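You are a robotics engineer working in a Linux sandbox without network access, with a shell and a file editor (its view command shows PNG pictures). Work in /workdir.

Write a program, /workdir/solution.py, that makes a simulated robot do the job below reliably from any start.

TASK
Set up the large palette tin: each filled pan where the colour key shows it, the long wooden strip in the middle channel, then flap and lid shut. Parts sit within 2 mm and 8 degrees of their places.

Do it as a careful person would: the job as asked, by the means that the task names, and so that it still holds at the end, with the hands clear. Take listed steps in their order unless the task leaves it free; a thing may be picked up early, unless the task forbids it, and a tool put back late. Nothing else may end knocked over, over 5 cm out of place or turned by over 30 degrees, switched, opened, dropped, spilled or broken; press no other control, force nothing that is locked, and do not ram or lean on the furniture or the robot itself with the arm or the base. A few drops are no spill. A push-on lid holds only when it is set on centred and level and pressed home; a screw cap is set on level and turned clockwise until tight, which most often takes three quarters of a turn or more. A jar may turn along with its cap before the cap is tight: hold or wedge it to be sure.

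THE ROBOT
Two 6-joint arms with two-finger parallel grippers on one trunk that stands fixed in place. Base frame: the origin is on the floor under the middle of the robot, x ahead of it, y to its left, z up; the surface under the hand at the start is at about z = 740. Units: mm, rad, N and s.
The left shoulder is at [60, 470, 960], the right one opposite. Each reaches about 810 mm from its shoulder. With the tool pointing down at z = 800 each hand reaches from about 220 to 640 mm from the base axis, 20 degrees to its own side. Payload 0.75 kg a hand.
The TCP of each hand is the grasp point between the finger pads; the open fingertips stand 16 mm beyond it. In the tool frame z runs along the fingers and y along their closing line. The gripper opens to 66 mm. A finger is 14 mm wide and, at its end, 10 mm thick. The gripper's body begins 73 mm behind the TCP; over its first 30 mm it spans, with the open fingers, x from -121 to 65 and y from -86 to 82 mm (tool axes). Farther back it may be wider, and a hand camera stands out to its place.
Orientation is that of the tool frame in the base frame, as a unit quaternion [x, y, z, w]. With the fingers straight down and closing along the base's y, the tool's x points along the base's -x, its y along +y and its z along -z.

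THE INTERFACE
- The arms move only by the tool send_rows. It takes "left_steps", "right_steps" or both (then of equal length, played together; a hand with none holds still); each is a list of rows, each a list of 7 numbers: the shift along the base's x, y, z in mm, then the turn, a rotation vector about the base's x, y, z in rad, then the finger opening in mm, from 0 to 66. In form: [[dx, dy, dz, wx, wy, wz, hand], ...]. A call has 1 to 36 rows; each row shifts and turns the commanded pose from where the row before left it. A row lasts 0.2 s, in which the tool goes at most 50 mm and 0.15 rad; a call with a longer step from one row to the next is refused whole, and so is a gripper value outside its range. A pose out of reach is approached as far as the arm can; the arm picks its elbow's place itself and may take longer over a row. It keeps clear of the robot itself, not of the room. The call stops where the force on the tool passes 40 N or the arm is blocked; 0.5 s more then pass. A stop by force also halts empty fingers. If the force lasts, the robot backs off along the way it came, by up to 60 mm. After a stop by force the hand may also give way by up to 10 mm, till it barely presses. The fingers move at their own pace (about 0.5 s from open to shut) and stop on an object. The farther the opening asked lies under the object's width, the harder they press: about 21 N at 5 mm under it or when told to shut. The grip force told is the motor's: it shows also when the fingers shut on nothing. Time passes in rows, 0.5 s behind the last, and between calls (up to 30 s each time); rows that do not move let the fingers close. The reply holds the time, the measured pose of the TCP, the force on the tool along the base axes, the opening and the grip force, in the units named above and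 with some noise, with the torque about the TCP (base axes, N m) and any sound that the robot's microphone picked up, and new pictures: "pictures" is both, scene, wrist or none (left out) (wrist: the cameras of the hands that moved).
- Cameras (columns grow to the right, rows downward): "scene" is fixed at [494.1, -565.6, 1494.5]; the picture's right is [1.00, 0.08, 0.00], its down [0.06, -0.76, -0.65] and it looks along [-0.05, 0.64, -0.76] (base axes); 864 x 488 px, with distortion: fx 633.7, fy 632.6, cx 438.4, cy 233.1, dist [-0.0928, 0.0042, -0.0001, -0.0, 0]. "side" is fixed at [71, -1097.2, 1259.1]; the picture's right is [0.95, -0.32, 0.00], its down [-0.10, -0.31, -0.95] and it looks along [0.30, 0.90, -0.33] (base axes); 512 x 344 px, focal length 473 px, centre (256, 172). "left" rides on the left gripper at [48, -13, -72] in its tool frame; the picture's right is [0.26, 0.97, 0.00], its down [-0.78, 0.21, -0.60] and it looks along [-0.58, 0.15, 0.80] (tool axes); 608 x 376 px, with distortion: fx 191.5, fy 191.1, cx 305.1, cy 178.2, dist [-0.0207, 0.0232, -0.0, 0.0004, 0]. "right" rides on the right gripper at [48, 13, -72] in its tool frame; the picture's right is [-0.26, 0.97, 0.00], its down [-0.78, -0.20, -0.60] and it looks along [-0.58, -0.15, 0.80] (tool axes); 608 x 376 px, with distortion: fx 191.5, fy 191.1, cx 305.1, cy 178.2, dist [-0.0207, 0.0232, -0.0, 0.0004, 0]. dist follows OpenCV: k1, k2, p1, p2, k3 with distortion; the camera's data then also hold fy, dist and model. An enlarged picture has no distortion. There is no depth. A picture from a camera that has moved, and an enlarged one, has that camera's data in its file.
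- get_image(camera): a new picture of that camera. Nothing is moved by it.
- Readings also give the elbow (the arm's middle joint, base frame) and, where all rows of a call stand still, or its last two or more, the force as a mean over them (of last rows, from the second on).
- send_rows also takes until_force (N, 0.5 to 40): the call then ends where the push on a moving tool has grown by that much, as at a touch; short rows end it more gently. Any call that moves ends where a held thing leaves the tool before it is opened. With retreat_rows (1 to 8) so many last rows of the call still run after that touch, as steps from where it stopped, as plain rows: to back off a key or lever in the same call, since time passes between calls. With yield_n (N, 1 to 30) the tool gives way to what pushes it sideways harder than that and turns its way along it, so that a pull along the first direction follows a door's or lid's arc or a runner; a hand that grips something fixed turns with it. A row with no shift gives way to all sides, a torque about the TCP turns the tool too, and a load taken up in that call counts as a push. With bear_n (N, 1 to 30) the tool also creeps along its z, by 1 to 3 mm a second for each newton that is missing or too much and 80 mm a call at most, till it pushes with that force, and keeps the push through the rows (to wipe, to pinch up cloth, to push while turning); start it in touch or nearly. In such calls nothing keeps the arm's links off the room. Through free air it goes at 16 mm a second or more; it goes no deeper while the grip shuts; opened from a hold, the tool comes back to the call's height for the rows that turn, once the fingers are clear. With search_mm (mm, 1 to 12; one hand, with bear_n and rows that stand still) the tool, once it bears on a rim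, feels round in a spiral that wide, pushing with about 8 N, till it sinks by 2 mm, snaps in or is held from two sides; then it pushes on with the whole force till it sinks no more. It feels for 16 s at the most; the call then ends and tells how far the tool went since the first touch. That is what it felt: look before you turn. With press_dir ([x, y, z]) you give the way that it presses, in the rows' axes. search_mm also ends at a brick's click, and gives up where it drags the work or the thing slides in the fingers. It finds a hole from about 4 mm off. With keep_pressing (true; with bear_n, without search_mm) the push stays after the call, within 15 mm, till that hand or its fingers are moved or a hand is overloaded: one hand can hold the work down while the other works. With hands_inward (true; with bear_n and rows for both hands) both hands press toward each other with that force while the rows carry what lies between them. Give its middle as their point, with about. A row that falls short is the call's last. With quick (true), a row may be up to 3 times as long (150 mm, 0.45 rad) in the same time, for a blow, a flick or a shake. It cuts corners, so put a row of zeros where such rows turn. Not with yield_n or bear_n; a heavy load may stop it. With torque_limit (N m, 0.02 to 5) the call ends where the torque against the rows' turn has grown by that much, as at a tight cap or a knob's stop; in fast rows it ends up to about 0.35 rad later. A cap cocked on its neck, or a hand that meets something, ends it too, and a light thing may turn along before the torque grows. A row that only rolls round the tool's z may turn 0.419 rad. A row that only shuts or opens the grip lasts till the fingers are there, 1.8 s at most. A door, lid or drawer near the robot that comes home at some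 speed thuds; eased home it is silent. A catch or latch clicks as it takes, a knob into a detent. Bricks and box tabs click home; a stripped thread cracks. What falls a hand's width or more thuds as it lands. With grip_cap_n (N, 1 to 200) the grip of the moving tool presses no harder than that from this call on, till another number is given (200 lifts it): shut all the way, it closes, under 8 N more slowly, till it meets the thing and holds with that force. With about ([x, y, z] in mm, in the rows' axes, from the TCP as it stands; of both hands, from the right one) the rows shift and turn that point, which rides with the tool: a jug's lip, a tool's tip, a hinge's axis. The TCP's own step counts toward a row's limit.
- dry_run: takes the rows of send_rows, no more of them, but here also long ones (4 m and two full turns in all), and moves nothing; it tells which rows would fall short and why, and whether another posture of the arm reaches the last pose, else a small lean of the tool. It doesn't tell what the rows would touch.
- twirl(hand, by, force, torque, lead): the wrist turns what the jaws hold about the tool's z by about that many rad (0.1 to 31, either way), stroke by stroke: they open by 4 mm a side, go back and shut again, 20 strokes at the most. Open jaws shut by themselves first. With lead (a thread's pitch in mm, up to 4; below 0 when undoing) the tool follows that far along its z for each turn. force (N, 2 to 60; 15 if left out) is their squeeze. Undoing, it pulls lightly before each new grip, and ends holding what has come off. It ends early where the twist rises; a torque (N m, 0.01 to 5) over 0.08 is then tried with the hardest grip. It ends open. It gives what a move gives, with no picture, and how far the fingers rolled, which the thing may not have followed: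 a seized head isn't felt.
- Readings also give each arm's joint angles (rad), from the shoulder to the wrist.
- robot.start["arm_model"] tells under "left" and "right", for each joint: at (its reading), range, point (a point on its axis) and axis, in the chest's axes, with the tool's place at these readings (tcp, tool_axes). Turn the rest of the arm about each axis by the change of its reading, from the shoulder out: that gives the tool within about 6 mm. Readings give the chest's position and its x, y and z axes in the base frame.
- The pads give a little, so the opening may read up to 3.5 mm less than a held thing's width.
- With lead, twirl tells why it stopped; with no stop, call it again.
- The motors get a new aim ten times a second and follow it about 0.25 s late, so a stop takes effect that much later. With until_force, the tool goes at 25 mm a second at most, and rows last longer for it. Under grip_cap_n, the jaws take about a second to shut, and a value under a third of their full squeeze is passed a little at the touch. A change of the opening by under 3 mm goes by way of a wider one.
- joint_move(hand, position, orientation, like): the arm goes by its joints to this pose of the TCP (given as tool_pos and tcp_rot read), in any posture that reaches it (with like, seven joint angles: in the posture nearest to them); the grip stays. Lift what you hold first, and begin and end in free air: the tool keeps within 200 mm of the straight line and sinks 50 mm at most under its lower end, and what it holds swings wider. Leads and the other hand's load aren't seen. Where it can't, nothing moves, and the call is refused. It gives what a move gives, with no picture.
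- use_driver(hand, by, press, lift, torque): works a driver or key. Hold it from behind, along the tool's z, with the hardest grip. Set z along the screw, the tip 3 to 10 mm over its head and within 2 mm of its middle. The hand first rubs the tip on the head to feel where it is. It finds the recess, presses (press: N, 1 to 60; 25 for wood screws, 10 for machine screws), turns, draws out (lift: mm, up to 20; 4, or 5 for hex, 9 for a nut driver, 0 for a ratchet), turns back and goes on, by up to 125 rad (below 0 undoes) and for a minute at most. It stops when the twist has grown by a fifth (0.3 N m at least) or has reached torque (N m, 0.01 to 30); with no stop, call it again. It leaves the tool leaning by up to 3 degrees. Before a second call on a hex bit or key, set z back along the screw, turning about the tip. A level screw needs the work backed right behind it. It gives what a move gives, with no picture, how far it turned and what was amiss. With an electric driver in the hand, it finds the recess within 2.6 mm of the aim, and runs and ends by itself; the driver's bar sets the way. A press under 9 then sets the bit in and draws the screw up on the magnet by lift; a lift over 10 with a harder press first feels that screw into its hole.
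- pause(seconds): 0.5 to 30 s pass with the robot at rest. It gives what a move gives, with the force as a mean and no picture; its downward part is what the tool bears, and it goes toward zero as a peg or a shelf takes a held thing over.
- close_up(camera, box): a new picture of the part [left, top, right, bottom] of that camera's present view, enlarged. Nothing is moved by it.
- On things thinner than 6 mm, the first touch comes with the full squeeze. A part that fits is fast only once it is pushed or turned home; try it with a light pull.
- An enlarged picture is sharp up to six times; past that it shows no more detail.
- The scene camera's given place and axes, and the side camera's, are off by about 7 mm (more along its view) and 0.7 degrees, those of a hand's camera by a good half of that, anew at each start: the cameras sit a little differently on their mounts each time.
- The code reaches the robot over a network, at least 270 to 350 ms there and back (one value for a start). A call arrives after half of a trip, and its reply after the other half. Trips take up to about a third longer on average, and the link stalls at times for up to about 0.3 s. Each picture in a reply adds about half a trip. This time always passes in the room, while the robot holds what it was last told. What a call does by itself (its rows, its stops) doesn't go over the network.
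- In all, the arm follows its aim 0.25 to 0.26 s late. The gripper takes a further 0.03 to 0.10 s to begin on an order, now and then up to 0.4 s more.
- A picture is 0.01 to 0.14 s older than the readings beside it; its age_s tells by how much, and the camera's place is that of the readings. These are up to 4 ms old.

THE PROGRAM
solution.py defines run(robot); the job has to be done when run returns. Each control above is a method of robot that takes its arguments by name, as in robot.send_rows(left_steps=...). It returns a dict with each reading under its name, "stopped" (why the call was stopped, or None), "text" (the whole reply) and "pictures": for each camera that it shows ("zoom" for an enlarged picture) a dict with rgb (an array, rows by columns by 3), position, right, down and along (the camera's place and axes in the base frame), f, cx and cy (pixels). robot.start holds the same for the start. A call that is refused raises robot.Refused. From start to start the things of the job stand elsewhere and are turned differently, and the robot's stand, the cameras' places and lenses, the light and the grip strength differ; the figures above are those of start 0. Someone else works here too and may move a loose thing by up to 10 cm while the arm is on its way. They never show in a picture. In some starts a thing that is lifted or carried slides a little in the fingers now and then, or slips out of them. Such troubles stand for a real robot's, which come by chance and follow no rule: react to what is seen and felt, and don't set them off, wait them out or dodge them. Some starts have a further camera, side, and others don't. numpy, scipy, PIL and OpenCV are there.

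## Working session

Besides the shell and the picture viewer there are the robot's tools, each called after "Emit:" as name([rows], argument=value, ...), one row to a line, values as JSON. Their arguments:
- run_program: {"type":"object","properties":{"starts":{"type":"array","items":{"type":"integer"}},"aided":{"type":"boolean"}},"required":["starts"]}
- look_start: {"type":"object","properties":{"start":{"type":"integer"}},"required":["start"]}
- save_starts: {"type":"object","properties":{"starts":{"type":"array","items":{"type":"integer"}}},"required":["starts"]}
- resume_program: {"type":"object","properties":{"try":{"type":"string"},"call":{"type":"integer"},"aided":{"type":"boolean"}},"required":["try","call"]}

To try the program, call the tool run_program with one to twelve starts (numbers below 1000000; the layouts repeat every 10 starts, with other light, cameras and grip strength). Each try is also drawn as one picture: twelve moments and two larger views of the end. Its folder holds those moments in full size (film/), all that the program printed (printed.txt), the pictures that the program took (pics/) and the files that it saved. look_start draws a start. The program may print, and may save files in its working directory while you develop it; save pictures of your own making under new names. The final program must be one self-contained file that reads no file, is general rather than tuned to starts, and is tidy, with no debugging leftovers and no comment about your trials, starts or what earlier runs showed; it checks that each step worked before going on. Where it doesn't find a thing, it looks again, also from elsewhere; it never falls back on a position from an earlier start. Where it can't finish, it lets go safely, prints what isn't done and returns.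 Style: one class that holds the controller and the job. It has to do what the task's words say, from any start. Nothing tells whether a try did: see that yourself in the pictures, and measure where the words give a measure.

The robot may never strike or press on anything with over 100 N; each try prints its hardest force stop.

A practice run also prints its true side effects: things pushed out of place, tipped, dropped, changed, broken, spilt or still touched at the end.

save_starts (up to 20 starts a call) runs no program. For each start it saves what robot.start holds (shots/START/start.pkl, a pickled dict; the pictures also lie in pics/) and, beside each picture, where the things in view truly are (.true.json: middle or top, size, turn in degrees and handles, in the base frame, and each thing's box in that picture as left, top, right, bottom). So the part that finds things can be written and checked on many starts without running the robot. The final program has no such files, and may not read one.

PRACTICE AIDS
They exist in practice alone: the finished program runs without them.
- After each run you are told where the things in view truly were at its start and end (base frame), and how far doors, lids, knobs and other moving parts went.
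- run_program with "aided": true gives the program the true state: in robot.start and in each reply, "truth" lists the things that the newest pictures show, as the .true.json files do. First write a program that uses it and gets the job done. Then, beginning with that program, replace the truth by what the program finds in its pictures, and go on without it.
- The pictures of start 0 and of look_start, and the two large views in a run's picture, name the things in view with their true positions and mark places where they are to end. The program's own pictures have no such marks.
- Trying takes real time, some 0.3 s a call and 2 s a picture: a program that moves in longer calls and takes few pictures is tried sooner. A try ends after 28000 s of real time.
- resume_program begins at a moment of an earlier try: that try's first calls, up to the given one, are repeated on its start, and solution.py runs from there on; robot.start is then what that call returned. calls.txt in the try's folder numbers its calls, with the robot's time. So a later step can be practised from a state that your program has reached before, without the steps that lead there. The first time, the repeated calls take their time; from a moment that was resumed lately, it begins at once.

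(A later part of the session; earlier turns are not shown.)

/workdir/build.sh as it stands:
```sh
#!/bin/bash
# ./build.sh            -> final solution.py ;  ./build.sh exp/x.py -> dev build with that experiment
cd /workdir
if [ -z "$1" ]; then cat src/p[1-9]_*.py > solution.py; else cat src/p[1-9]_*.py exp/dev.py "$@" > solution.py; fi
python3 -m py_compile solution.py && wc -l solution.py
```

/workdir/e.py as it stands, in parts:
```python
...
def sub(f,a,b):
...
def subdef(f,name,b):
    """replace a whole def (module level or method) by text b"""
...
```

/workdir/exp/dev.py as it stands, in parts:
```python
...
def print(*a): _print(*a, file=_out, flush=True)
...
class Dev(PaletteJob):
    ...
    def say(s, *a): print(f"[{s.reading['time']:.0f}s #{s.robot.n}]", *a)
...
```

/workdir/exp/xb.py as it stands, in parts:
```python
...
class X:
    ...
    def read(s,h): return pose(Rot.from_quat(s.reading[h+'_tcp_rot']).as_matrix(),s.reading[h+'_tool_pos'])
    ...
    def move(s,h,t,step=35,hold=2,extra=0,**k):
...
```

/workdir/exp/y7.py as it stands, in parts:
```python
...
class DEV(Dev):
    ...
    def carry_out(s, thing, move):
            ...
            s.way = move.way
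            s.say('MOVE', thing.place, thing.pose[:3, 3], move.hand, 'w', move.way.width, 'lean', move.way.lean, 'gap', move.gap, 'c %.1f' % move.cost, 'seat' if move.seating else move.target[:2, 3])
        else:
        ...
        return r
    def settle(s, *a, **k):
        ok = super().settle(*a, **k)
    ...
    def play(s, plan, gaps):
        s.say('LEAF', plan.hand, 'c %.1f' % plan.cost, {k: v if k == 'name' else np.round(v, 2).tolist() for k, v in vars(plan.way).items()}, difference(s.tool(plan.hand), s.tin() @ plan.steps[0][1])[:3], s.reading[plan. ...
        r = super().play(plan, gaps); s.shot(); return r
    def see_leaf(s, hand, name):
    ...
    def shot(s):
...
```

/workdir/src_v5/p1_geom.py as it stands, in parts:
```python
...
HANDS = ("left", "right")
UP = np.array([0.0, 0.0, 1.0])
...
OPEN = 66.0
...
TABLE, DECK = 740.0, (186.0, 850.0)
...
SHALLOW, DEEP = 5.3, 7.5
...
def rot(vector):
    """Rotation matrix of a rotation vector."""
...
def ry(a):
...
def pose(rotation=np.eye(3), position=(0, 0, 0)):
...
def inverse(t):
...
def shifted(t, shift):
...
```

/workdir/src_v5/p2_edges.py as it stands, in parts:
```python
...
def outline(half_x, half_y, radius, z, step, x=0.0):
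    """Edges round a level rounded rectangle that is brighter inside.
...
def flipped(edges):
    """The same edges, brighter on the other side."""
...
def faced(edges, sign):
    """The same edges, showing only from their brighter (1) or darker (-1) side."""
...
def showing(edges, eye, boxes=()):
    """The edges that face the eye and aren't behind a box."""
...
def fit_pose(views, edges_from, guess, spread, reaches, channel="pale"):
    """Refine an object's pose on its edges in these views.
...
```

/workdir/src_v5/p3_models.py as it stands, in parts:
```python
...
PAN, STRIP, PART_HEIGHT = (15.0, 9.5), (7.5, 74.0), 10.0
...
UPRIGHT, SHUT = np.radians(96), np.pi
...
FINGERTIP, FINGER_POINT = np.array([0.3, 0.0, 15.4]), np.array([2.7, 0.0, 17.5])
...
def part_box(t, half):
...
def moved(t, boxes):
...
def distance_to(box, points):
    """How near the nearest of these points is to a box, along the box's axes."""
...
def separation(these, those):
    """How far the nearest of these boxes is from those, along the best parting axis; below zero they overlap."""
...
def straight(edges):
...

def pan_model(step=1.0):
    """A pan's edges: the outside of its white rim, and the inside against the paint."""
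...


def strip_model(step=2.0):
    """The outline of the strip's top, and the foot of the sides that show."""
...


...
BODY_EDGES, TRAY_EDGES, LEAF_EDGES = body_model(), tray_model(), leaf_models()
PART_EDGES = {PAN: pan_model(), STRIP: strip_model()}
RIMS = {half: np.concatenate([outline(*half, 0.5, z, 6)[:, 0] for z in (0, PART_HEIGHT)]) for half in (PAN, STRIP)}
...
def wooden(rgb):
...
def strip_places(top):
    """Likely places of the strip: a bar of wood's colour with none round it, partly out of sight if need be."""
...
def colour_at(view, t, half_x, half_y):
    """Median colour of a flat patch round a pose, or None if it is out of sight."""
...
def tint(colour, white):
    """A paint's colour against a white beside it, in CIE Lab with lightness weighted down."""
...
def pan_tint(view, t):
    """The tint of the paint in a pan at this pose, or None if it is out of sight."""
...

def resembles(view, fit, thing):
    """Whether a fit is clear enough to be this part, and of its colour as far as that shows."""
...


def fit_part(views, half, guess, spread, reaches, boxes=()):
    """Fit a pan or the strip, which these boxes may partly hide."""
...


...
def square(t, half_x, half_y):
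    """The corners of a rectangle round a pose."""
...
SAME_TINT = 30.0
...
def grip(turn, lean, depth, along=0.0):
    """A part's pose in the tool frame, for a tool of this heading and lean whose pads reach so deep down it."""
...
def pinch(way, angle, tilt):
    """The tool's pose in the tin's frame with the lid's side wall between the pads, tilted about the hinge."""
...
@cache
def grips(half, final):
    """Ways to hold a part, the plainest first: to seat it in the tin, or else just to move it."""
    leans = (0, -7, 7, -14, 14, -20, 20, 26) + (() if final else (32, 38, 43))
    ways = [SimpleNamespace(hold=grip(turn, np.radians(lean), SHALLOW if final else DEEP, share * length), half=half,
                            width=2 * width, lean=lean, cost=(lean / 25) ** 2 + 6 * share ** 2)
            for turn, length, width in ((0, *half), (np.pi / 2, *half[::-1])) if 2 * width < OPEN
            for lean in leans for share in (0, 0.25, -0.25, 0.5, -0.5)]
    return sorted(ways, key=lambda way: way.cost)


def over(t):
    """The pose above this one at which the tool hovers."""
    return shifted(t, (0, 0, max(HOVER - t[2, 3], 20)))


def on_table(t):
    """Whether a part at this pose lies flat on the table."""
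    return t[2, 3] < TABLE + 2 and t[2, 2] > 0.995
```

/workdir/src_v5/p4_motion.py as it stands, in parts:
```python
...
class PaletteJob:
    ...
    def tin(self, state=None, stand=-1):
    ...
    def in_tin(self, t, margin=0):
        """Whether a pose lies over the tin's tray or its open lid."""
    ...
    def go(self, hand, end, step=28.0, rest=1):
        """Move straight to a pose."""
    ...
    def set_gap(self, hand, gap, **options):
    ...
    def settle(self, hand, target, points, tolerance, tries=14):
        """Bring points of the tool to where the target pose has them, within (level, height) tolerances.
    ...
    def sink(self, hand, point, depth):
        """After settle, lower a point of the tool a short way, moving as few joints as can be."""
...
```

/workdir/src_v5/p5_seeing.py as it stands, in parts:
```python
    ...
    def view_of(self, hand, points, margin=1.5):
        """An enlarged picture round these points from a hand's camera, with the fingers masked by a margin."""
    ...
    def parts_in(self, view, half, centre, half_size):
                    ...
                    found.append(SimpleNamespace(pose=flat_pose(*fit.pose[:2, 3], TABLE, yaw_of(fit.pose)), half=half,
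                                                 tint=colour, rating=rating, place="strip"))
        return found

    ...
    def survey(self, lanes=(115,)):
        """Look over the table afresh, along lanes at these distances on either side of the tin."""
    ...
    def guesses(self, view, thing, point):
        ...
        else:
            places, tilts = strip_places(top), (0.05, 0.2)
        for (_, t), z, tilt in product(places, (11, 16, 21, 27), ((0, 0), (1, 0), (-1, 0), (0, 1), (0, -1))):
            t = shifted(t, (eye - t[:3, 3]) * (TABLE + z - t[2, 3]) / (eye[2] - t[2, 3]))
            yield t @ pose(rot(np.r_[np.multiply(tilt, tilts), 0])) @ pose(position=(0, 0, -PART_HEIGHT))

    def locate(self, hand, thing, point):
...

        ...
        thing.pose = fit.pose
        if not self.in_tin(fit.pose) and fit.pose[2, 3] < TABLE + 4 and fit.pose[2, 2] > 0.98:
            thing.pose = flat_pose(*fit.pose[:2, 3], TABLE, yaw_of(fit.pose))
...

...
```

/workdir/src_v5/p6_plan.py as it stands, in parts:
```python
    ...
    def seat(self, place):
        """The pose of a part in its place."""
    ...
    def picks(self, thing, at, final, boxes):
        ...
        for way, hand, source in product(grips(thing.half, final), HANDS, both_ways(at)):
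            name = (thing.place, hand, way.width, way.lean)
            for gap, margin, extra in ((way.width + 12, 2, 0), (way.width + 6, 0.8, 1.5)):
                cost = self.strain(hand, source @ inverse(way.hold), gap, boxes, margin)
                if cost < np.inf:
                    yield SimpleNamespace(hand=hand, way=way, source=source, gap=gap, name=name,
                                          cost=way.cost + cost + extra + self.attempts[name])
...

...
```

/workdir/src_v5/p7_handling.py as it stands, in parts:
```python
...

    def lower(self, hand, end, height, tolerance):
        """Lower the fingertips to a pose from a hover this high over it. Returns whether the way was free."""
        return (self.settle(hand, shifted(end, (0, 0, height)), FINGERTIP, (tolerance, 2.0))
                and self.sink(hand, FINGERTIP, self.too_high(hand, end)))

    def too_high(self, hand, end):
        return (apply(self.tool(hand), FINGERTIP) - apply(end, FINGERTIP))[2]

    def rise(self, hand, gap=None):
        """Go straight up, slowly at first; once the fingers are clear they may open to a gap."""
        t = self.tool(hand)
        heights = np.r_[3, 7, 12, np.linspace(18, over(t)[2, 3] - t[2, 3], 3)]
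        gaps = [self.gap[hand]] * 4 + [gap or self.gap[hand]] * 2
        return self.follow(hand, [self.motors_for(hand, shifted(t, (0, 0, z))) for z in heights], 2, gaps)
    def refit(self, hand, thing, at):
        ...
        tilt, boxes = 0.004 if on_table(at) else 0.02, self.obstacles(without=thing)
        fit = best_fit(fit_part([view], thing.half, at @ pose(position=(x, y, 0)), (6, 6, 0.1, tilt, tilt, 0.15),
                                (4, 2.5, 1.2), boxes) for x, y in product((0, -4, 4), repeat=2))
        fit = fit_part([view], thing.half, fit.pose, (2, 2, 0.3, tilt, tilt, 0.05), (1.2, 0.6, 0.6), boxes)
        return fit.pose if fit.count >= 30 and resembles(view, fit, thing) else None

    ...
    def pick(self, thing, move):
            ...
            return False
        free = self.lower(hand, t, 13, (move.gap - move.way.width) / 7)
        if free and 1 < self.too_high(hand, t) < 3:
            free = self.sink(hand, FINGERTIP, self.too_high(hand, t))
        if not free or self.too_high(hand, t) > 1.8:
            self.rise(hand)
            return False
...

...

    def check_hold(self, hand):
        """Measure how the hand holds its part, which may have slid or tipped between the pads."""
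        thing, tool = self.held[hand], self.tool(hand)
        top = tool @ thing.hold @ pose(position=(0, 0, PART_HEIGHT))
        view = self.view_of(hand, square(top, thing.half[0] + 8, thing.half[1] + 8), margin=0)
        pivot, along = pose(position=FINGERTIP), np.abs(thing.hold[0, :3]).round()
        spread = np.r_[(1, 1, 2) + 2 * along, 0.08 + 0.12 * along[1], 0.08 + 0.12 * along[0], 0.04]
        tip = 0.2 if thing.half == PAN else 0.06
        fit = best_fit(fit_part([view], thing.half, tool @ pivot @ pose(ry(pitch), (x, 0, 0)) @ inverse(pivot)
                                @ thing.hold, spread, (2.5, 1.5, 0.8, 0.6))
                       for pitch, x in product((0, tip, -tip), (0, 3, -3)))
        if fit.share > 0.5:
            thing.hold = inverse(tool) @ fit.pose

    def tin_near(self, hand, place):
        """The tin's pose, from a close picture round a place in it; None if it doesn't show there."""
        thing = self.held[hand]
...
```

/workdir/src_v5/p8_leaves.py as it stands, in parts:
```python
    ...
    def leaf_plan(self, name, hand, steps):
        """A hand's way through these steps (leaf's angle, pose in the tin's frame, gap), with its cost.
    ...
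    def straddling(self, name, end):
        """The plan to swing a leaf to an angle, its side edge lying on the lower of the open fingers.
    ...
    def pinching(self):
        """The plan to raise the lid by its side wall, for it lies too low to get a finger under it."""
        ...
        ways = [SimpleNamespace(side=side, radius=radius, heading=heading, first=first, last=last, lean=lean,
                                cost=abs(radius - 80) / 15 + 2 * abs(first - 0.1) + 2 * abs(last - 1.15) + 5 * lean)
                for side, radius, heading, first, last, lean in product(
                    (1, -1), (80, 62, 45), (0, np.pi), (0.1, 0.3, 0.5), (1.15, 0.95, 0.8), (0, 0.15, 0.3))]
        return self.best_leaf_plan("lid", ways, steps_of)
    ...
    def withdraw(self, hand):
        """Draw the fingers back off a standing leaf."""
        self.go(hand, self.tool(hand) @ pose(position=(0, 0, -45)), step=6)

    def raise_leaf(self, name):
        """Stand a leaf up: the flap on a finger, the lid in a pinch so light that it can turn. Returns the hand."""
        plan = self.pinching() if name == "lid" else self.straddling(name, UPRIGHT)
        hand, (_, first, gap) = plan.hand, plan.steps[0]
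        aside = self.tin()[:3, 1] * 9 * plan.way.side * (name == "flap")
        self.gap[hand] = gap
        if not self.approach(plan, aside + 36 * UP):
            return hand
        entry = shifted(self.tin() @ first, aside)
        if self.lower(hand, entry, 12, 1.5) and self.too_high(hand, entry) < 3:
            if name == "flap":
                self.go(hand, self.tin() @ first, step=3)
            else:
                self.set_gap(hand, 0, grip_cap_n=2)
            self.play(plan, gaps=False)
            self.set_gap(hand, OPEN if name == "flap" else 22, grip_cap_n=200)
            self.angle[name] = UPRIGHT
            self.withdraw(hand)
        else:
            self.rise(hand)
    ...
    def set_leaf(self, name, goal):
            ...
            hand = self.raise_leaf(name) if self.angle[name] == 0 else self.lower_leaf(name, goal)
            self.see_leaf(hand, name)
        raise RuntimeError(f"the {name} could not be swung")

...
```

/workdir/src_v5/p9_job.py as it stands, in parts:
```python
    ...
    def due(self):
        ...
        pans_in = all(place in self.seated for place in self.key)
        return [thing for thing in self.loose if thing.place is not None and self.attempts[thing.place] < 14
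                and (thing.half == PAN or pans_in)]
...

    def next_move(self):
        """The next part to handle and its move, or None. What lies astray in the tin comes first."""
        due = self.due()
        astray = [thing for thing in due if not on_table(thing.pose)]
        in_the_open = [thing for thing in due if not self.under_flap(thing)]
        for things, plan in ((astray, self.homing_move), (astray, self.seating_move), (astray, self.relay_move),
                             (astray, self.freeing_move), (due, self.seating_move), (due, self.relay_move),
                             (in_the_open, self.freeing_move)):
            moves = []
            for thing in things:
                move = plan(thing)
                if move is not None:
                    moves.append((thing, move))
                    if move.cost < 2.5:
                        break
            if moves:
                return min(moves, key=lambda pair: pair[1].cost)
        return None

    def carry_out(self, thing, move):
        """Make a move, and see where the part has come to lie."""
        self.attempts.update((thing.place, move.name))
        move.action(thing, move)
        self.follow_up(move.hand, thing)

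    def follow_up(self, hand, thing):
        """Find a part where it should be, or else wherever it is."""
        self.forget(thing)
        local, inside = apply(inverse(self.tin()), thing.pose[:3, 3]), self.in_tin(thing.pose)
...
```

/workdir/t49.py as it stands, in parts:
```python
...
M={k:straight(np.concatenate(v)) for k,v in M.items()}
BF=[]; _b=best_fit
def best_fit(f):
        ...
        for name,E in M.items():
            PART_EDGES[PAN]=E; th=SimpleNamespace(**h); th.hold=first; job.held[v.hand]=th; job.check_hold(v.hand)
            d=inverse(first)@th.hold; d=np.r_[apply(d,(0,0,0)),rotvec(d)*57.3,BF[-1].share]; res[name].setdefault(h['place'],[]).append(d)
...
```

```bash
cd /workdir; python3 - <<'E'
exec(open('/workdir/e.py').read())
# models
subdef('p3','pan_model','''
def pan_model(shaded=False, step=1.0):
    """A pan's edges: the outside of its white rim, and the inside against the paint.

    In the shade of the hand, its rim is darker than the side that shows.
    """
    near = faced(outline(15, 9.5, 1.5, 9.8, step), -1)
    return straight(np.concatenate([
        faced(outline(14.9, 9.4, 1.5, 10, step), 1), flipped(near) if shaded else near,
        faced(flipped(outline(13.75, 8.25, 1.2, 9.6, step)), -1),
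        faced(flipped(outline(13.85, 8.35, 1.2, 10, step)), 1)]))
''')
subdef('p3','strip_model','''
def strip_model():
    """The outline of the strip's top and the foot of the sides that show, more closely set along its ends."""
    sides, ends = (np.concatenate([outline(*STRIP, 0.8, 9.9, step), faced(outline(*STRIP, 0.8, 0.1, step), -1)])
                   for step in (2.0, 0.7))
    return np.concatenate([sides[np.abs(sides[:, 2, 0]) > 0.99], ends[np.abs(ends[:, 2, 1]) > 0.99]])
''')
sub('p3','PART_EDGES = {PAN: pan_model(), STRIP: strip_model()}','PART_EDGES, SHADED_PAN = {PAN: pan_model(), STRIP: strip_model()}, pan_model(shaded=True)')
subdef('p3','resembles','''
def whitish(thing):
    """Whether a part is a pan whose paint hardly differs from its rim."""
    return thing.half == PAN and thing.tint[0] - np.hypot(*thing.tint[1:]) > 46


def resembles(view, fit, thing):
    """Whether a fit is clear enough to be this part, and of its colour as far as that shows."""
    if thing.half == STRIP:
        colour = colour_at(view, fit.pose @ pose(position=(0, 0, PART_HEIGHT)), 4, 60)
        return fit.share > 0.6 and (colour is None or wooden(colour))
    colour = pan_tint(view, fit.pose)
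    return (fit.share > (0.45 if whitish(thing) else 0.62)
            and (colour is None or np.linalg.norm(colour - thing.tint) < SAME_TINT))
''')
subdef('p3','fit_part','''
def fit_part(views, half, guess, spread, reaches, boxes=(), shaded=False):
    """Fit a pan or the strip, which these boxes may partly hide."""
    near = [box for box in moved(inverse(guess), boxes) if distance_to(box, RIMS[half]) < 25]
    edges = SHADED_PAN if shaded else PART_EDGES[half]
    return fit_pose(views, lambda eye: showing(edges, eye, near), guess, spread, reaches,
                    "pale" if half == PAN else "warm")
''')
subdef('p2','best_fit','''
def best_fit(fits, expected=None):
    """The fit with the best score; of those that score much alike, the nearest to an expected pose."""
    return max(fits, key=lambda fit: fit.score - (0 if expected is None else
                                                  0.7 * np.linalg.norm((fit.pose - expected)[:3, 3])))
''')
subdef('p3','grips','''
@cache
def grips(half, final):
    """Ways to hold a part, the plainest first: to seat it in the tin, or else just to move it.

    The strip is held so far forward that the hand's camera sees its end.
    """
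    leans = (0, -7, 7, -14, 14, -20, 20, 26) + (() if final else (32, 38, 43))
    shares, best = (0, 0.25, -0.25, 0.5, -0.5), 0.0
    if half == STRIP:
        shares, best = (0.4, 0.55, 0.7) + (() if final else (0.2, 0, -0.3)), 0.4
    ways = [SimpleNamespace(hold=grip(turn, np.radians(lean), SHALLOW if final else DEEP, share * length), half=half,
                            width=2 * width, lean=lean, cost=(lean / 25) ** 2 + 6 * (share - best) ** 2)
            for turn, length, width in ((0, *half), (np.pi / 2, *half[::-1])) if 2 * width < OPEN
            for lean in leans for share in shares]
    return sorted(ways, key=lambda way: way.cost)
''')
sub('p5','tint=colour, rating=rating, place="strip"))','tint=colour, rating=rating, place="strip" if half == STRIP else None))')
sub('p5','''            places, tilts = strip_places(top), (0.05, 0.2)
''','''            places, tilts = strip_places(top), (0.05, 0.2)
            for x, y in product((0, 3, -3), (3, -3, 8, -8)) if self.in_tin(pose(position=point)) else ():
                yield self.seat("strip") @ pose(rot((0.035 * np.sign(y), 0, 0)), (x, y, 2.7 + abs(x)))
''')
sub('p5','fit.pose[2, 3] < TABLE + 4 and','fit.pose[2, 3] < TABLE + 6 and')
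# picks
sub('p6','''            name = (thing.place, hand, way.width, way.lean)
            for gap, margin, extra in ((way.width + 12, 2, 0), (way.width + 6, 0.8, 1.5)):
''','''            name = (thing.place, hand, way.width, way.lean)
            if self.attempts[name] >= 3:
                continue
            for gap, margin, extra in ((way.width + 12, 2, 0), (way.width + 6, 0.8, 1.5)):
''')
sub('p7','''        fit = best_fit(fit_part([view], thing.half, at @ pose(position=(x, y, 0)), (6, 6, 0.1, tilt, tilt, 0.15),
                                (4, 2.5, 1.2), boxes) for x, y in product((0, -4, 4), repeat=2))
''','''        fit = best_fit((fit_part([view], thing.half, at @ pose(position=(x, y, 0)), (6, 6, 0.1, tilt, tilt, 0.15),
                                 (4, 2.5, 1.2), boxes) for x, y in product((0, -4, 4), repeat=2)), at)
''')
subdef('p7','check_hold','''
    def check_hold(self, hand):
        """Measure how the hand holds its part, which may have slid or tipped between the pads."""
        thing, tool = self.held[hand], self.tool(hand)
        top = tool @ thing.hold @ pose(position=(0, 0, PART_HEIGHT))
        view = self.view_of(hand, square(top, thing.half[0] + 8, thing.half[1] + 8), margin=0)
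        pivot, along = pose(position=FINGERTIP), np.abs(thing.hold[0, :3]).round()
        spread = np.r_[(1, 1, 2) + 2 * along, 0.08 + 0.12 * along[1], 0.08 + 0.12 * along[0], 0.04]
        tip = 0.2 if thing.half == PAN else 0.06
        guesses = [tool @ pivot @ pose(ry(pitch), (x, 0, 0)) @ inverse(pivot) @ thing.hold
                   for pitch, x in product((0, tip, -tip), (0, 3, -3))]
        fit = best_fit((fit_part([view], thing.half, guess, spread, (2.5, 1.5, 0.8, 0.6), shaded=whitish(thing))
                        for guess in guesses), guesses[0])
        if fit.share > 0.55:
            thing.hold = inverse(tool) @ fit.pose
''')
subdef('p7','lower','''
    def lower(self, hand, end, height, tolerance):
        """Lower the fingertips to a pose from a hover this high over it. Returns whether the arm went freely."""
        return (self.settle(hand, shifted(end, (0, 0, height)), FINGERTIP, (tolerance, 2.0))
                and self.sink(hand, FINGERTIP, self.too_high(hand, end)))

    def reach_down(self, hand, end, height, tolerance):
        """Lower the fingertips all the way to a pose. Returns whether nothing held them up."""
        free = self.lower(hand, end, height, tolerance)
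        if free and 1 < self.too_high(hand, end) < 4:
            free = self.sink(hand, FINGERTIP, self.too_high(hand, end))
        return free and self.too_high(hand, end) < 1.8
''')
sub('p7','''        free = self.lower(hand, t, 13, (move.gap - move.way.width) / 7)
        if free and 1 < self.too_high(hand, t) < 3:
            free = self.sink(hand, FINGERTIP, self.too_high(hand, t))
        if not free or self.too_high(hand, t) > 1.8:
''','''        if not self.reach_down(hand, t, 13, (move.gap - move.way.width) / 7):
''')
subdef('p8','raise_leaf','''
    def raise_leaf(self, name):
        """Stand a leaf up: the flap on a finger, the lid in a pinch so light that it can turn. Returns the hand."""
        plan = self.pinching() if name == "lid" else self.straddling(name, UPRIGHT)
        hand, (_, first, gap) = plan.hand, plan.steps[0]
        aside = self.tin()[:3, 1] * 9 * plan.way.side * (name == "flap")
        self.gap[hand] = gap
        if self.approach(plan, aside + 36 * UP):
            if self.reach_down(hand, shifted(self.tin() @ first, aside), 12, 1.5):
                if name == "flap":
                    self.go(hand, self.tin() @ first, step=3)
                else:
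                    self.set_gap(hand, 0, grip_cap_n=2)
                self.play(plan, gaps=False)
                self.set_gap(hand, OPEN if name == "flap" else 22, grip_cap_n=200)
                self.angle[name] = UPRIGHT
            self.withdraw(hand)
        return hand
''')
sub('p8','"""Draw the fingers back off a standing leaf."""','"""Draw the fingers back along their length, off a leaf."""')
sub('p8','''            self.see_leaf(hand, name)
''','''            if name == "lid" and self.clicked:
                self.angle[name] = SHUT
            else:
                self.see_leaf(hand, name)
''')
sub('p9','self.attempts[thing.place] < 14','self.attempts[thing.place] < 20')
sub('p9','''        self.follow_up(move.hand, thing)

''','''        self.follow_up(move.hand, thing)
        if thing.place not in self.seated and self.attempts[thing.place] % 4 == 0:
            self.survey()

''')
sub('p9','"""Make a move, and see where the part has come to lie."""','"""Make a move, and see where the part has come to lie. If it takes many, something unseen may be in the way."""')
E
cat t30.py
```

```text
exec(open('off.py').read())
import time
def fake(k,turn=0):
    job,L=openrun('runs/015_start0'); T=truth(k); job.state=np.zeros(27)
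    tin=[t for t in T if t['name']=='large palette tin'][0]; job.state[24:]=*tin['centre'][:2],np.radians(tin['yaw']+90)
    job.card_foot={3:660,8:634}.get(k,626); job.loose=[]
    for t in T:
        if 'pan' in t['name'] or 'strip' in t['name']:
            job.loose.append(SimpleNamespace(pose=flat_pose(*t['centre'][:2],740,np.radians(t['yaw']+90)),half=PAN if 'pan' in t['name'] else STRIP,place='strip'))
    x,y=GROUND[...,0],GROUND[...,1]-tin['centre'][1]; job.bare=(x>215)&(x<job.card_foot)&(y<220)&(y>-215)
    job.key={i:0 for i in range(14)}
    return job
def show(m):
    if m is None: return 'None'
    if not hasattr(m,'way'): return f"DRAG {m.hand[0]} c{m.cost:.1f} {(m.last-m.first)[:2,3].round()}"
    return f"{m.hand[0]}{m.cost:.1f}/{m.way.lean}/{m.way.width:.0f}"+('' if m.seating else f'->{m.target[:2,3].round().astype(int)}')
def do(job,t,m):
    job.attempts.update((t.place,m.name))
    if not hasattr(m,'way'): t.pose=m.last@inverse(m.first)@t.pose; t.pose=flat_pose(*t.pose[:2,3],740,yaw_of(t.pose))
    elif m.seating: job.forget(t); job.seated[t.place]=t
    else: t.pose=m.target
if __name__=='__main__':
  for k in map(int,sys.argv[1:]):
    job=fake(k); rng=np.random.default_rng(k); pl=list(rng.permutation(14)); t00=time.time(); out=[]
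    for t in job.loose:
        if t.half==PAN: t.place=int(pl.pop())
    job.key={t.place:0 for t in job.loose if t.half==PAN}
    while job.loose:
        c=job.next_move()
        if c is None:
            job.angle['flap']=UPRIGHT; any_=False
            for _ in range(12):
                covered=[t for t in job.loose if job.under_flap(t)]
                moves=((t,plan(t)) for plan in (job.relay_move,job.freeing_move) for t in covered)
                c=next((p for p in moves if p[1] is not None),None)
                if c is None: break
                do(job,*c); any_=True; out.append('FLAP '+show(c[1]))
            job.angle['flap']=0.
            if not any_: out.append('STUCK '+str([t.pose[:2,3].tolist() for t in job.loose])); break
            continue
        t,m=c; out.append(('S ' if t.half==STRIP else '')+show(m)); do(job,t,m)
        if len(out)>40: break
    print(k,f'{time.time()-t00:.0f}s',len(out),' '.join(out),flush=True)
```

```bash
cd /workdir; python3 - <<'E'
exec(open('/workdir/e.py').read())
subdef('p9','next_move','''
    def next_move(self):
        """The next part to handle and its move, or None. What lies astray in the tin comes first."""
        due = self.due()
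        astray = [thing for thing in due if not on_table(thing.pose)]
        in_the_open = [thing for thing in due if not self.under_flap(thing)]
        waiting = [part_box(thing.pose, thing.half) for thing in in_the_open if thing.half == PAN]
        in_the_way = [thing for thing in self.loose if thing.half == STRIP and self.attempts[thing.place] < 3
                      and waiting and separation([part_box(thing.pose, STRIP)], waiting) < 14]
        for things, plan in ((astray, self.homing_move), (astray, self.seating_move), (astray, self.relay_move),
                             (astray, self.freeing_move), (due, self.seating_move), (due, self.relay_move),
                             (in_the_way, self.relay_move), (in_the_open + in_the_way, self.freeing_move)):
            moves = []
            for thing in things:
                move = plan(thing)
                if move is not None:
                    moves.append((thing, move))
                    if move.cost < 2.5:
                        break
            if moves:
                return min(moves, key=lambda pair: pair[1].cost)
        return None
''')
E
(python3 t30.py 0 1 2 3 4 > my/a.txt 2>&1 &  python3 t30.py 5 6 7 8 9 > my/b.txt 2>&1; wait); cat my/a.txt my/b.txt | cut -c1-700
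```

```text
0 29s 17 r0.4/-14/19 r1.7/0/19 r0.2/-7/19 r2.4/-20/19 r0.1/0/19 r1.5/-14/19 r2.2/14/30 l2.6/26/19 r2.8/20/30 r2.9/-20/30 l1.3/-7/19->[246   8] r1.2/-7/19 FLAP r2.3/-7/19->[246  -8] FLAP r1.6/-7/19->[246 -56] r1.9/-20/19 r1.5/-14/19 S l1.8/-20/15
1 20s 17 r1.2/-20/19 r1.7/0/19 r0.2/-7/19 r2.5/-14/30 r2.5/14/30 r1.3/-20/19 r1.7/0/19 l2.9/26/19 r3.1/26/30 l5.1/26/30 l1.2/0/19->[262   8] r1.2/-7/19 FLAP l1.1/0/19->[262   8] FLAP r1.2/7/19->[262 -40] r1.1/0/19 r1.1/0/19 S l1.9/-20/15
2 17s 17 r0.1/0/19 r0.1/0/19 r0.1/0/19 r2.0/0/30 r1.1/0/19 r1.1/0/19 r1.8/-7/19 r1.6/-14/19 r2.4/-7/30 r1.2/-7/19 r1.7/0/30 r3.3/26/30 r3.9/-14/19 DRAG l c5.6 [-60.  25.] l2.5/26/19->[326  -8] r1.1/0/19 S r1.4/-7/15
3 40s 20 r0.8/-14/19 r0.5/0/19 r0.1/0/19 r2.5/-7/30 r2.1/-14/19 r0.8/-20/19 r1.1/0/19 r2.0/14/30 r1.2/-7/19 r2.8/26/19 l0.4/-7/19->[342   8] r0.1/0/19 l1.7/20/19->[342   8] r1.1/0/19 l3.2/32/30->[342   8] r1.1/0/19 r5.2/26/30->[278  -8] r1.1/0/19 S l14.4/38/15->[358   8] S r1.1/0/15
4 24s 19 r2.3/-14/30 r0.1/0/19 l1.7/-20/19 r1.1/0/19 r1.7/0/19 r1.7/0/19 l1.9/26/19 r1.2/-7/19 r1.2/-7/19 r1.2/-7/19 DRAG r c0.6 [-21. -21.] r2.8/20/19 DRAG r c5.6 [  0. -90.] r2.5/20/19 FLAP r2.5/14/30->[246  -8] FLAP r3.2/26/30->[246  56] r2.1/-14/30 l2.0/-7/30 S l1.7/-14/15
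5 28s 18 l2.1/-14/30 r0.1/0/19 r1.7/0/19 r0.7/-14/19 l1.8/-20/19 l0.2/-7/19 r2.2/-20/19 r1.7/-20/19 l1.8/-20/19 r2.8/-20/30 r4.5/14/30 l2.2/14/30->[246   8] r1.9/-7/30 r2.0/-7/19->[246  -8] l1.9/-7/19 FLAP r1.9/-7/19->[246  -8] l1.8/-7/19 S l1.4/-7/15
6 25s 18 l0.1/0/19 l2.0/-7/19 l0.3/-7/19 l0.9/20/19 l1.1/0/19 l1.2/0/19 r2.1/26/19 l2.9/-20/19 l3.0/26/19 r3.1/-20/30 r5.1/26/30 r1.6/-7/19->[246  -8] l1.2/-7/19 FLAP l1.9/0/30->[262   8] FLAP r1.3/7/19->[310 -56] l2.0/-7/30 l1.2/7/19 S l1.1/0/15
7 8s 14 l1.6/-20/19 r1.3/20/19 r0.1/0/19 r0.6/-14/19 l2.0/-20/19 r1.7/0/19 l1.1/0/19 l1.9/-20/19 r1.8/-7/19 r2.8/20/30 r3.0/26/30 r3.2/26/30 r3.6/26/30 S l1.2/-7/15
8 26s 17 l0.4/-14/19 r0.6/-14/19 r0.2/7/19 r2.3/0/30 r1.7/0/19 r1.8/-7/19 r1.9/20/19 r0.3/-7/19 r2.2/-14/19 r2.2/-14/30 l3.7/-20/19 r12.6/43/19->[278  -8] r1.7/0/19 DRAG l c5.3 [-42.  17.] l3.6/26/19 S l1.9/20/15->[294  -8] S r1.1/0/15
9 17s 15 r1.7/7/19 r0.6/-14/19 r0.1/0/19 r1.1/0/19 r1.2/-7/19 r1.7/0/19 r2.5/14/30 l2.9/20/30 l3.0/26/30 l3.6/26/30 DRAG r c5.3 [  0. -90.] r3.0/-20/30 FLAP l1.5/-7/30->[262  72] r1.4/-14/19 S l1.5/-14/15
```

```bash
cd /workdir; cat > t50.py <<'E'
exec(open('t30.py').read().split("if __name__")[0])
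for k in range(10):
    job=fake(k); job.loose=[]; job.angle['flap']=SHUT; out=[]
    for first,last in ((-0.3,1.3),(-0.1,1.3),(-0.3,1.15),(-0.1,1.15),(0.1,1.3),(0.1,1.45),(0.1,1.15),(0.3,1.3),(0.3,1.15),(0.5,1.15)):
        best=None
        for side,radius,heading,lean in product((1,-1),(80,62),(0,np.pi),(0,.15,.3)):
            way=SimpleNamespace(side=side,radius=radius,heading=heading,lean=lean)
            steps=[(u*UPRIGHT,pinch(way,u*UPRIGHT,first+u*(last-first)),16) for u in np.linspace(0,1,18)]
            for h in HANDS:
                p=job.leaf_plan('lid',h,steps)
                if p:
                    c=p.cost+abs(radius-80)/15+5*lean
                    if best is None or c<best: best=c
        out.append(f"{first},{last}:"+('-' if best is None else '%.1f'%best))
    print(k,job.card_foot,' '.join(out))
E
python3 t50.py
```

```text
0 626 -0.3,1.3:- -0.1,1.3:- -0.3,1.15:- -0.1,1.15:- 0.1,1.3:1.3 0.1,1.45:1.3 0.1,1.15:1.3 0.3,1.3:0.1 0.3,1.15:0.0 0.5,1.15:0.0
1 626 -0.3,1.3:- -0.1,1.3:- -0.3,1.15:- -0.1,1.15:- 0.1,1.3:1.3 0.1,1.45:1.3 0.1,1.15:1.3 0.3,1.3:0.1 0.3,1.15:0.1 0.5,1.15:0.0
2 626 -0.3,1.3:- -0.1,1.3:1.6 -0.3,1.15:- -0.1,1.15:0.5 0.1,1.3:0.4 0.1,1.45:- 0.1,1.15:0.2 0.3,1.3:0.4 0.3,1.15:0.2 0.5,1.15:0.0
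3 660 -0.3,1.3:- -0.1,1.3:2.8 -0.3,1.15:- -0.1,1.15:2.8 0.1,1.3:0.5 0.1,1.45:0.5 0.1,1.15:0.5 0.3,1.3:0.2 0.3,1.15:0.1 0.5,1.15:0.1
4 626 -0.3,1.3:- -0.1,1.3:2.6 -0.3,1.15:- -0.1,1.15:2.6 0.1,1.3:0.6 0.1,1.45:0.6 0.1,1.15:0.5 0.3,1.3:0.1 0.3,1.15:0.0 0.5,1.15:0.0
5 626 -0.3,1.3:- -0.1,1.3:- -0.3,1.15:- -0.1,1.15:- 0.1,1.3:1.8 0.1,1.45:1.8 0.1,1.15:1.8 0.3,1.3:0.7 0.3,1.15:0.7 0.5,1.15:0.0
6 626 -0.3,1.3:- -0.1,1.3:- -0.3,1.15:- -0.1,1.15:- 0.1,1.3:2.2 0.1,1.45:2.2 0.1,1.15:2.0 0.3,1.3:0.3 0.3,1.15:0.3 0.5,1.15:0.1
7 626 -0.3,1.3:- -0.1,1.3:- -0.3,1.15:- -0.1,1.15:- 0.1,1.3:1.7 0.1,1.45:1.7 0.1,1.15:1.7 0.3,1.3:0.5 0.3,1.15:0.5 0.5,1.15:0.0
8 634 -0.3,1.3:- -0.1,1.3:- -0.3,1.15:- -0.1,1.15:- 0.1,1.3:- 0.1,1.45:- 0.1,1.15:- 0.3,1.3:- 0.3,1.15:- 0.5,1.15:-
9 626 -0.3,1.3:- -0.1,1.3:1.7 -0.3,1.15:- -0.1,1.15:1.7 0.1,1.3:0.3 0.1,1.45:0.3 0.1,1.15:0.3 0.3,1.3:0.1 0.3,1.15:0.0 0.5,1.15:0.0
```

```bash
cd /workdir; python3 - <<'E'
exec(open('/workdir/e.py').read())
sub('p8','2 * abs(last - 1.15) + 5 * lean','2 * abs(last - 1.3) + 5 * lean')
sub('p8','(1.15, 0.95, 0.8), (0, 0.15, 0.3))]','(1.3, 1.15, 0.95, 0.8), (0, 0.15, 0.3))]')
E
cat > t51.py <<'E'
exec(open('t30.py').read().split("if __name__")[0])
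def sh(f):
    t0=time.time()
    try: p=f(); return f"{p.hand[0]} c{p.cost:.1f} "+str([np.round(v,2).tolist() for k,v in vars(p.way).items() if k not in('name','cost','axis')])+f" {time.time()-t0:.0f}s"
    except RuntimeError as e: return 'FAIL'
for k in map(int,sys.argv[1:]):
  for d in ((0,0,0),(15,0,.08),(-15,10,-.08),(0,-15,.08),(10,15,-.08)) if k==8 else ((0,0,0),(12,0,.08)):
    job=fake(k); job.loose=[]; job.state[24:]+=d; out=[]
    out.append(sh(lambda:job.straddling('flap',UPRIGHT))); job.angle['flap']=1.5; out.append(sh(lambda:job.straddling('flap',SHUT))); job.angle['flap']=SHUT
    out.append(sh(job.pinching)); job.angle['lid']=1.55; out.append(sh(lambda:job.straddling('lid',SHUT)))
    print(k,d,' | '.join(out),flush=True)
E
(python3 t51.py 8 0 1 2 > my/a.txt 2>&1 &  python3 t51.py 3 4 5 6 7 9 > my/b.txt 2>&1; wait); cat my/a.txt my/b.txt | cut -c1-300
```

```text
8 (0, 0, 0) r c0.2 [-1, 70, -1, 1] 0s | r c0.3 [-1, 82, 1, 1] 0s | r c2.9 [-1, 80, 0, 0.1, 0.8, 0.15] 1s | r c0.0 [-1, 70, -1, 1] 0s
8 (15, 0, 0.08) l c0.0 [-1, 70, 1, 1] 0s | r c0.0 [-1, 70, 1, 1] 0s | r c2.7 [-1, 80, 0, 0.1, 0.8, 0.15] 1s | r c0.0 [-1, 70, -1, 1] 0s
8 (-15, 10, -0.08) r c0.4 [-1, 70, -1, 1] 0s | l c0.0 [-1, 70, -1, 1] 0s | l c2.1 [-1, 80, 0, 0.5, 1.3, 0.15] 1s | r c0.0 [-1, 70, -1, 1] 0s
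8 (0, -15, 0.08) r c0.0 [-1, 70, -1, 1] 0s | r c0.3 [-1, 82, 1, 1] 0s | r c1.7 [-1, 80, 0, 0.1, 0.8, 0] 1s | r c0.0 [-1, 70, -1, 1] 0s
8 (10, 15, -0.08) l c0.0 [-1, 70, 1, 1] 0s | r c0.0 [-1, 70, 1, 1] 0s | l c2.4 [-1, 80, 0, 0.5, 1.3, 0.15] 1s | r c0.0 [-1, 70, -1, 1] 0s
0 (0, 0, 0) r c0.0 [-1, 70, 1, 1] 0s | r c0.0 [-1, 70, -1, 1] 0s | r c0.5 [-1, 80, 0, 0.3, 1.3, 0] 0s | l c0.0 [1, 70, 1, 1] 0s
0 (12, 0, 0.08) r c0.0 [-1, 70, 1, 1] 0s | r c0.0 [-1, 70, -1, 1] 0s | r c0.9 [-1, 80, 0, 0.3, 1.3, 0] 0s | l c0.0 [1, 70, 1, 1] 0s
1 (0, 0, 0) r c0.1 [-1, 70, 1, 1] 0s | l c0.0 [1, 70, -1, 1] 0s | r c0.5 [-1, 80, 0, 0.3, 1.3, 0] 0s | l c0.0 [1, 70, 1, 1] 0s
1 (12, 0, 0.08) r c0.0 [-1, 70, 1, 1] 0s | l c0.0 [1, 70, -1, 1] 0s | r c0.9 [-1, 80, 0, 0.5, 1.3, 0] 0s | l c0.0 [1, 70, 1, 1] 0s
2 (0, 0, 0) r c0.0 [-1, 70, 1, 1] 0s | r c0.0 [-1, 70, -1, 1] 0s | r c0.4 [-1, 80, 0, 0.1, 1.3, 0] 0s | r c0.0 [-1, 70, 1, 1] 0s
2 (12, 0, 0.08) r c0.0 [-1, 70, 1, 1] 0s | r c0.0 [-1, 70, -1, 1] 0s | r c0.4 [-1, 80, 0, 0.1, 1.3, 0] 0s | r c0.0 [-1, 70, 1, 1] 0s
3 (0, 0, 0) r c0.0 [-1, 70, 1, 1] 0s | r c0.0 [-1, 70, -1, 1] 0s | r c0.5 [-1, 80, 0, 0.1, 1.3, 0] 0s | r c0.0 [-1, 70, 1, 1] 0s
3 (12, 0, 0.08) r c0.0 [-1, 70, 1, 1] 0s | r c0.0 [-1, 70, -1, 1] 0s | r c0.7 [-1, 80, 0, 0.3, 1.3, 0] 0s | r c0.0 [-1, 70, 1, 1] 0s
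4 (0, 0, 0) r c0.1 [-1, 70, 1, 1] 0s | l c0.0 [1, 70, -1, 1] 0s | r c0.5 [-1, 80, 0, 0.3, 1.3, 0] 0s | l c0.0 [1, 70, 1, 1] 0s
4 (12, 0, 0.08) r c0.0 [-1, 70, 1, 1] 0s | r c0.0 [-1, 70, -1, 1] 0s | r c0.6 [-1, 80, 0, 0.3, 1.3, 0] 0s | r c0.0 [-1, 70, 1, 1] 0s
5 (0, 0, 0) l c0.0 [1, 70, 1, 1] 0s | l c0.0 [1, 70, -1, 1] 0s | r c0.8 [-1, 80, 0, 0.5, 1.3, 0] 0s | l c0.0 [1, 70, 1, 1] 0s
5 (12, 0, 0.08) l c0.1 [1, 70, 1, 1] 0s | l c0.0 [1, 70, -1, 1] 0s | r c1.1 [-1, 80, 0, 0.5, 1.3, 0] 0s | l c0.0 [1, 70, 1, 1] 0s
6 (0, 0, 0) l c0.0 [1, 70, 1, 1] 0s | l c0.0 [1, 70, -1, 1] 0s | l c0.7 [1, 80, 0, 0.3, 1.3, 0] 0s | l c0.0 [1, 70, 1, 1] 0s
6 (12, 0, 0.08) l c0.0 [1, 70, 1, 1] 0s | l c0.0 [1, 70, -1, 1] 0s | l c0.8 [1, 80, 0, 0.3, 1.3, 0] 0s | l c0.0 [1, 70, 1, 1] 0s
7 (0, 0, 0) r c0.1 [-1, 70, 1, 1] 0s | l c0.0 [1, 70, -1, 1] 0s | l c0.8 [1, 80, 0, 0.5, 1.3, 0] 0s | l c0.0 [1, 70, 1, 1] 0s
7 (12, 0, 0.08) r c0.0 [-1, 70, 1, 1] 0s | r c0.0 [-1, 70, -1, 1] 0s | l c0.8 [1, 80, 0, 0.5, 1.3, 0] 0s | r c0.0 [-1, 70, 1, 1] 0s
9 (0, 0, 0) r c0.1 [-1, 70, 1, 1] 0s | l c0.0 [1, 70, -1, 1] 0s | r c0.3 [-1, 80, 0, 0.1, 1.3, 0] 0s | l c0.0 [1, 70, 1, 1] 0s
9 (12, 0, 0.08) r c0.0 [-1, 70, 1, 1] 0s | r c0.0 [-1, 70, -1, 1] 0s | r c0.6 [-1, 80, 0, 0.3, 1.3, 0] 0s | r c0.0 [-1, 70, 1, 1] 0s
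```

```bash
cd /workdir; python3 - <<'E'
s=open('exp/y7.py').read()
s=s.replace("s.reading[plan.hand + '_finger_gap'])\n        r = super().play(plan, gaps); s.shot(); return r","s.reading[plan.hand + '_finger_gap'], 'F', s.reading[plan.hand + '_finger_force'])\n        r = super().play(plan, gaps); s.say('   after', s.reading[plan.hand + '_finger_gap'], s.reading[plan.hand + '_finger_force']); s.shot(); return r")
s=s.replace("    def settle(s","    def reach_down(s, hand, end, *a):\n        ok = super().reach_down(hand, end, *a)\n        if not ok: s.say('  reach_down failed %.1f' % s.too_high(hand, end))\n        return ok\n    def settle(s")
s=s.replace("'lean', move.way.lean,","'lean', move.way.lean, 'x %.0f' % move.way.hold[0, 3],")
open('exp/y7.py','w').write(s)
E
./build.sh exp/y7.py
```

```text
2225 solution.py
```

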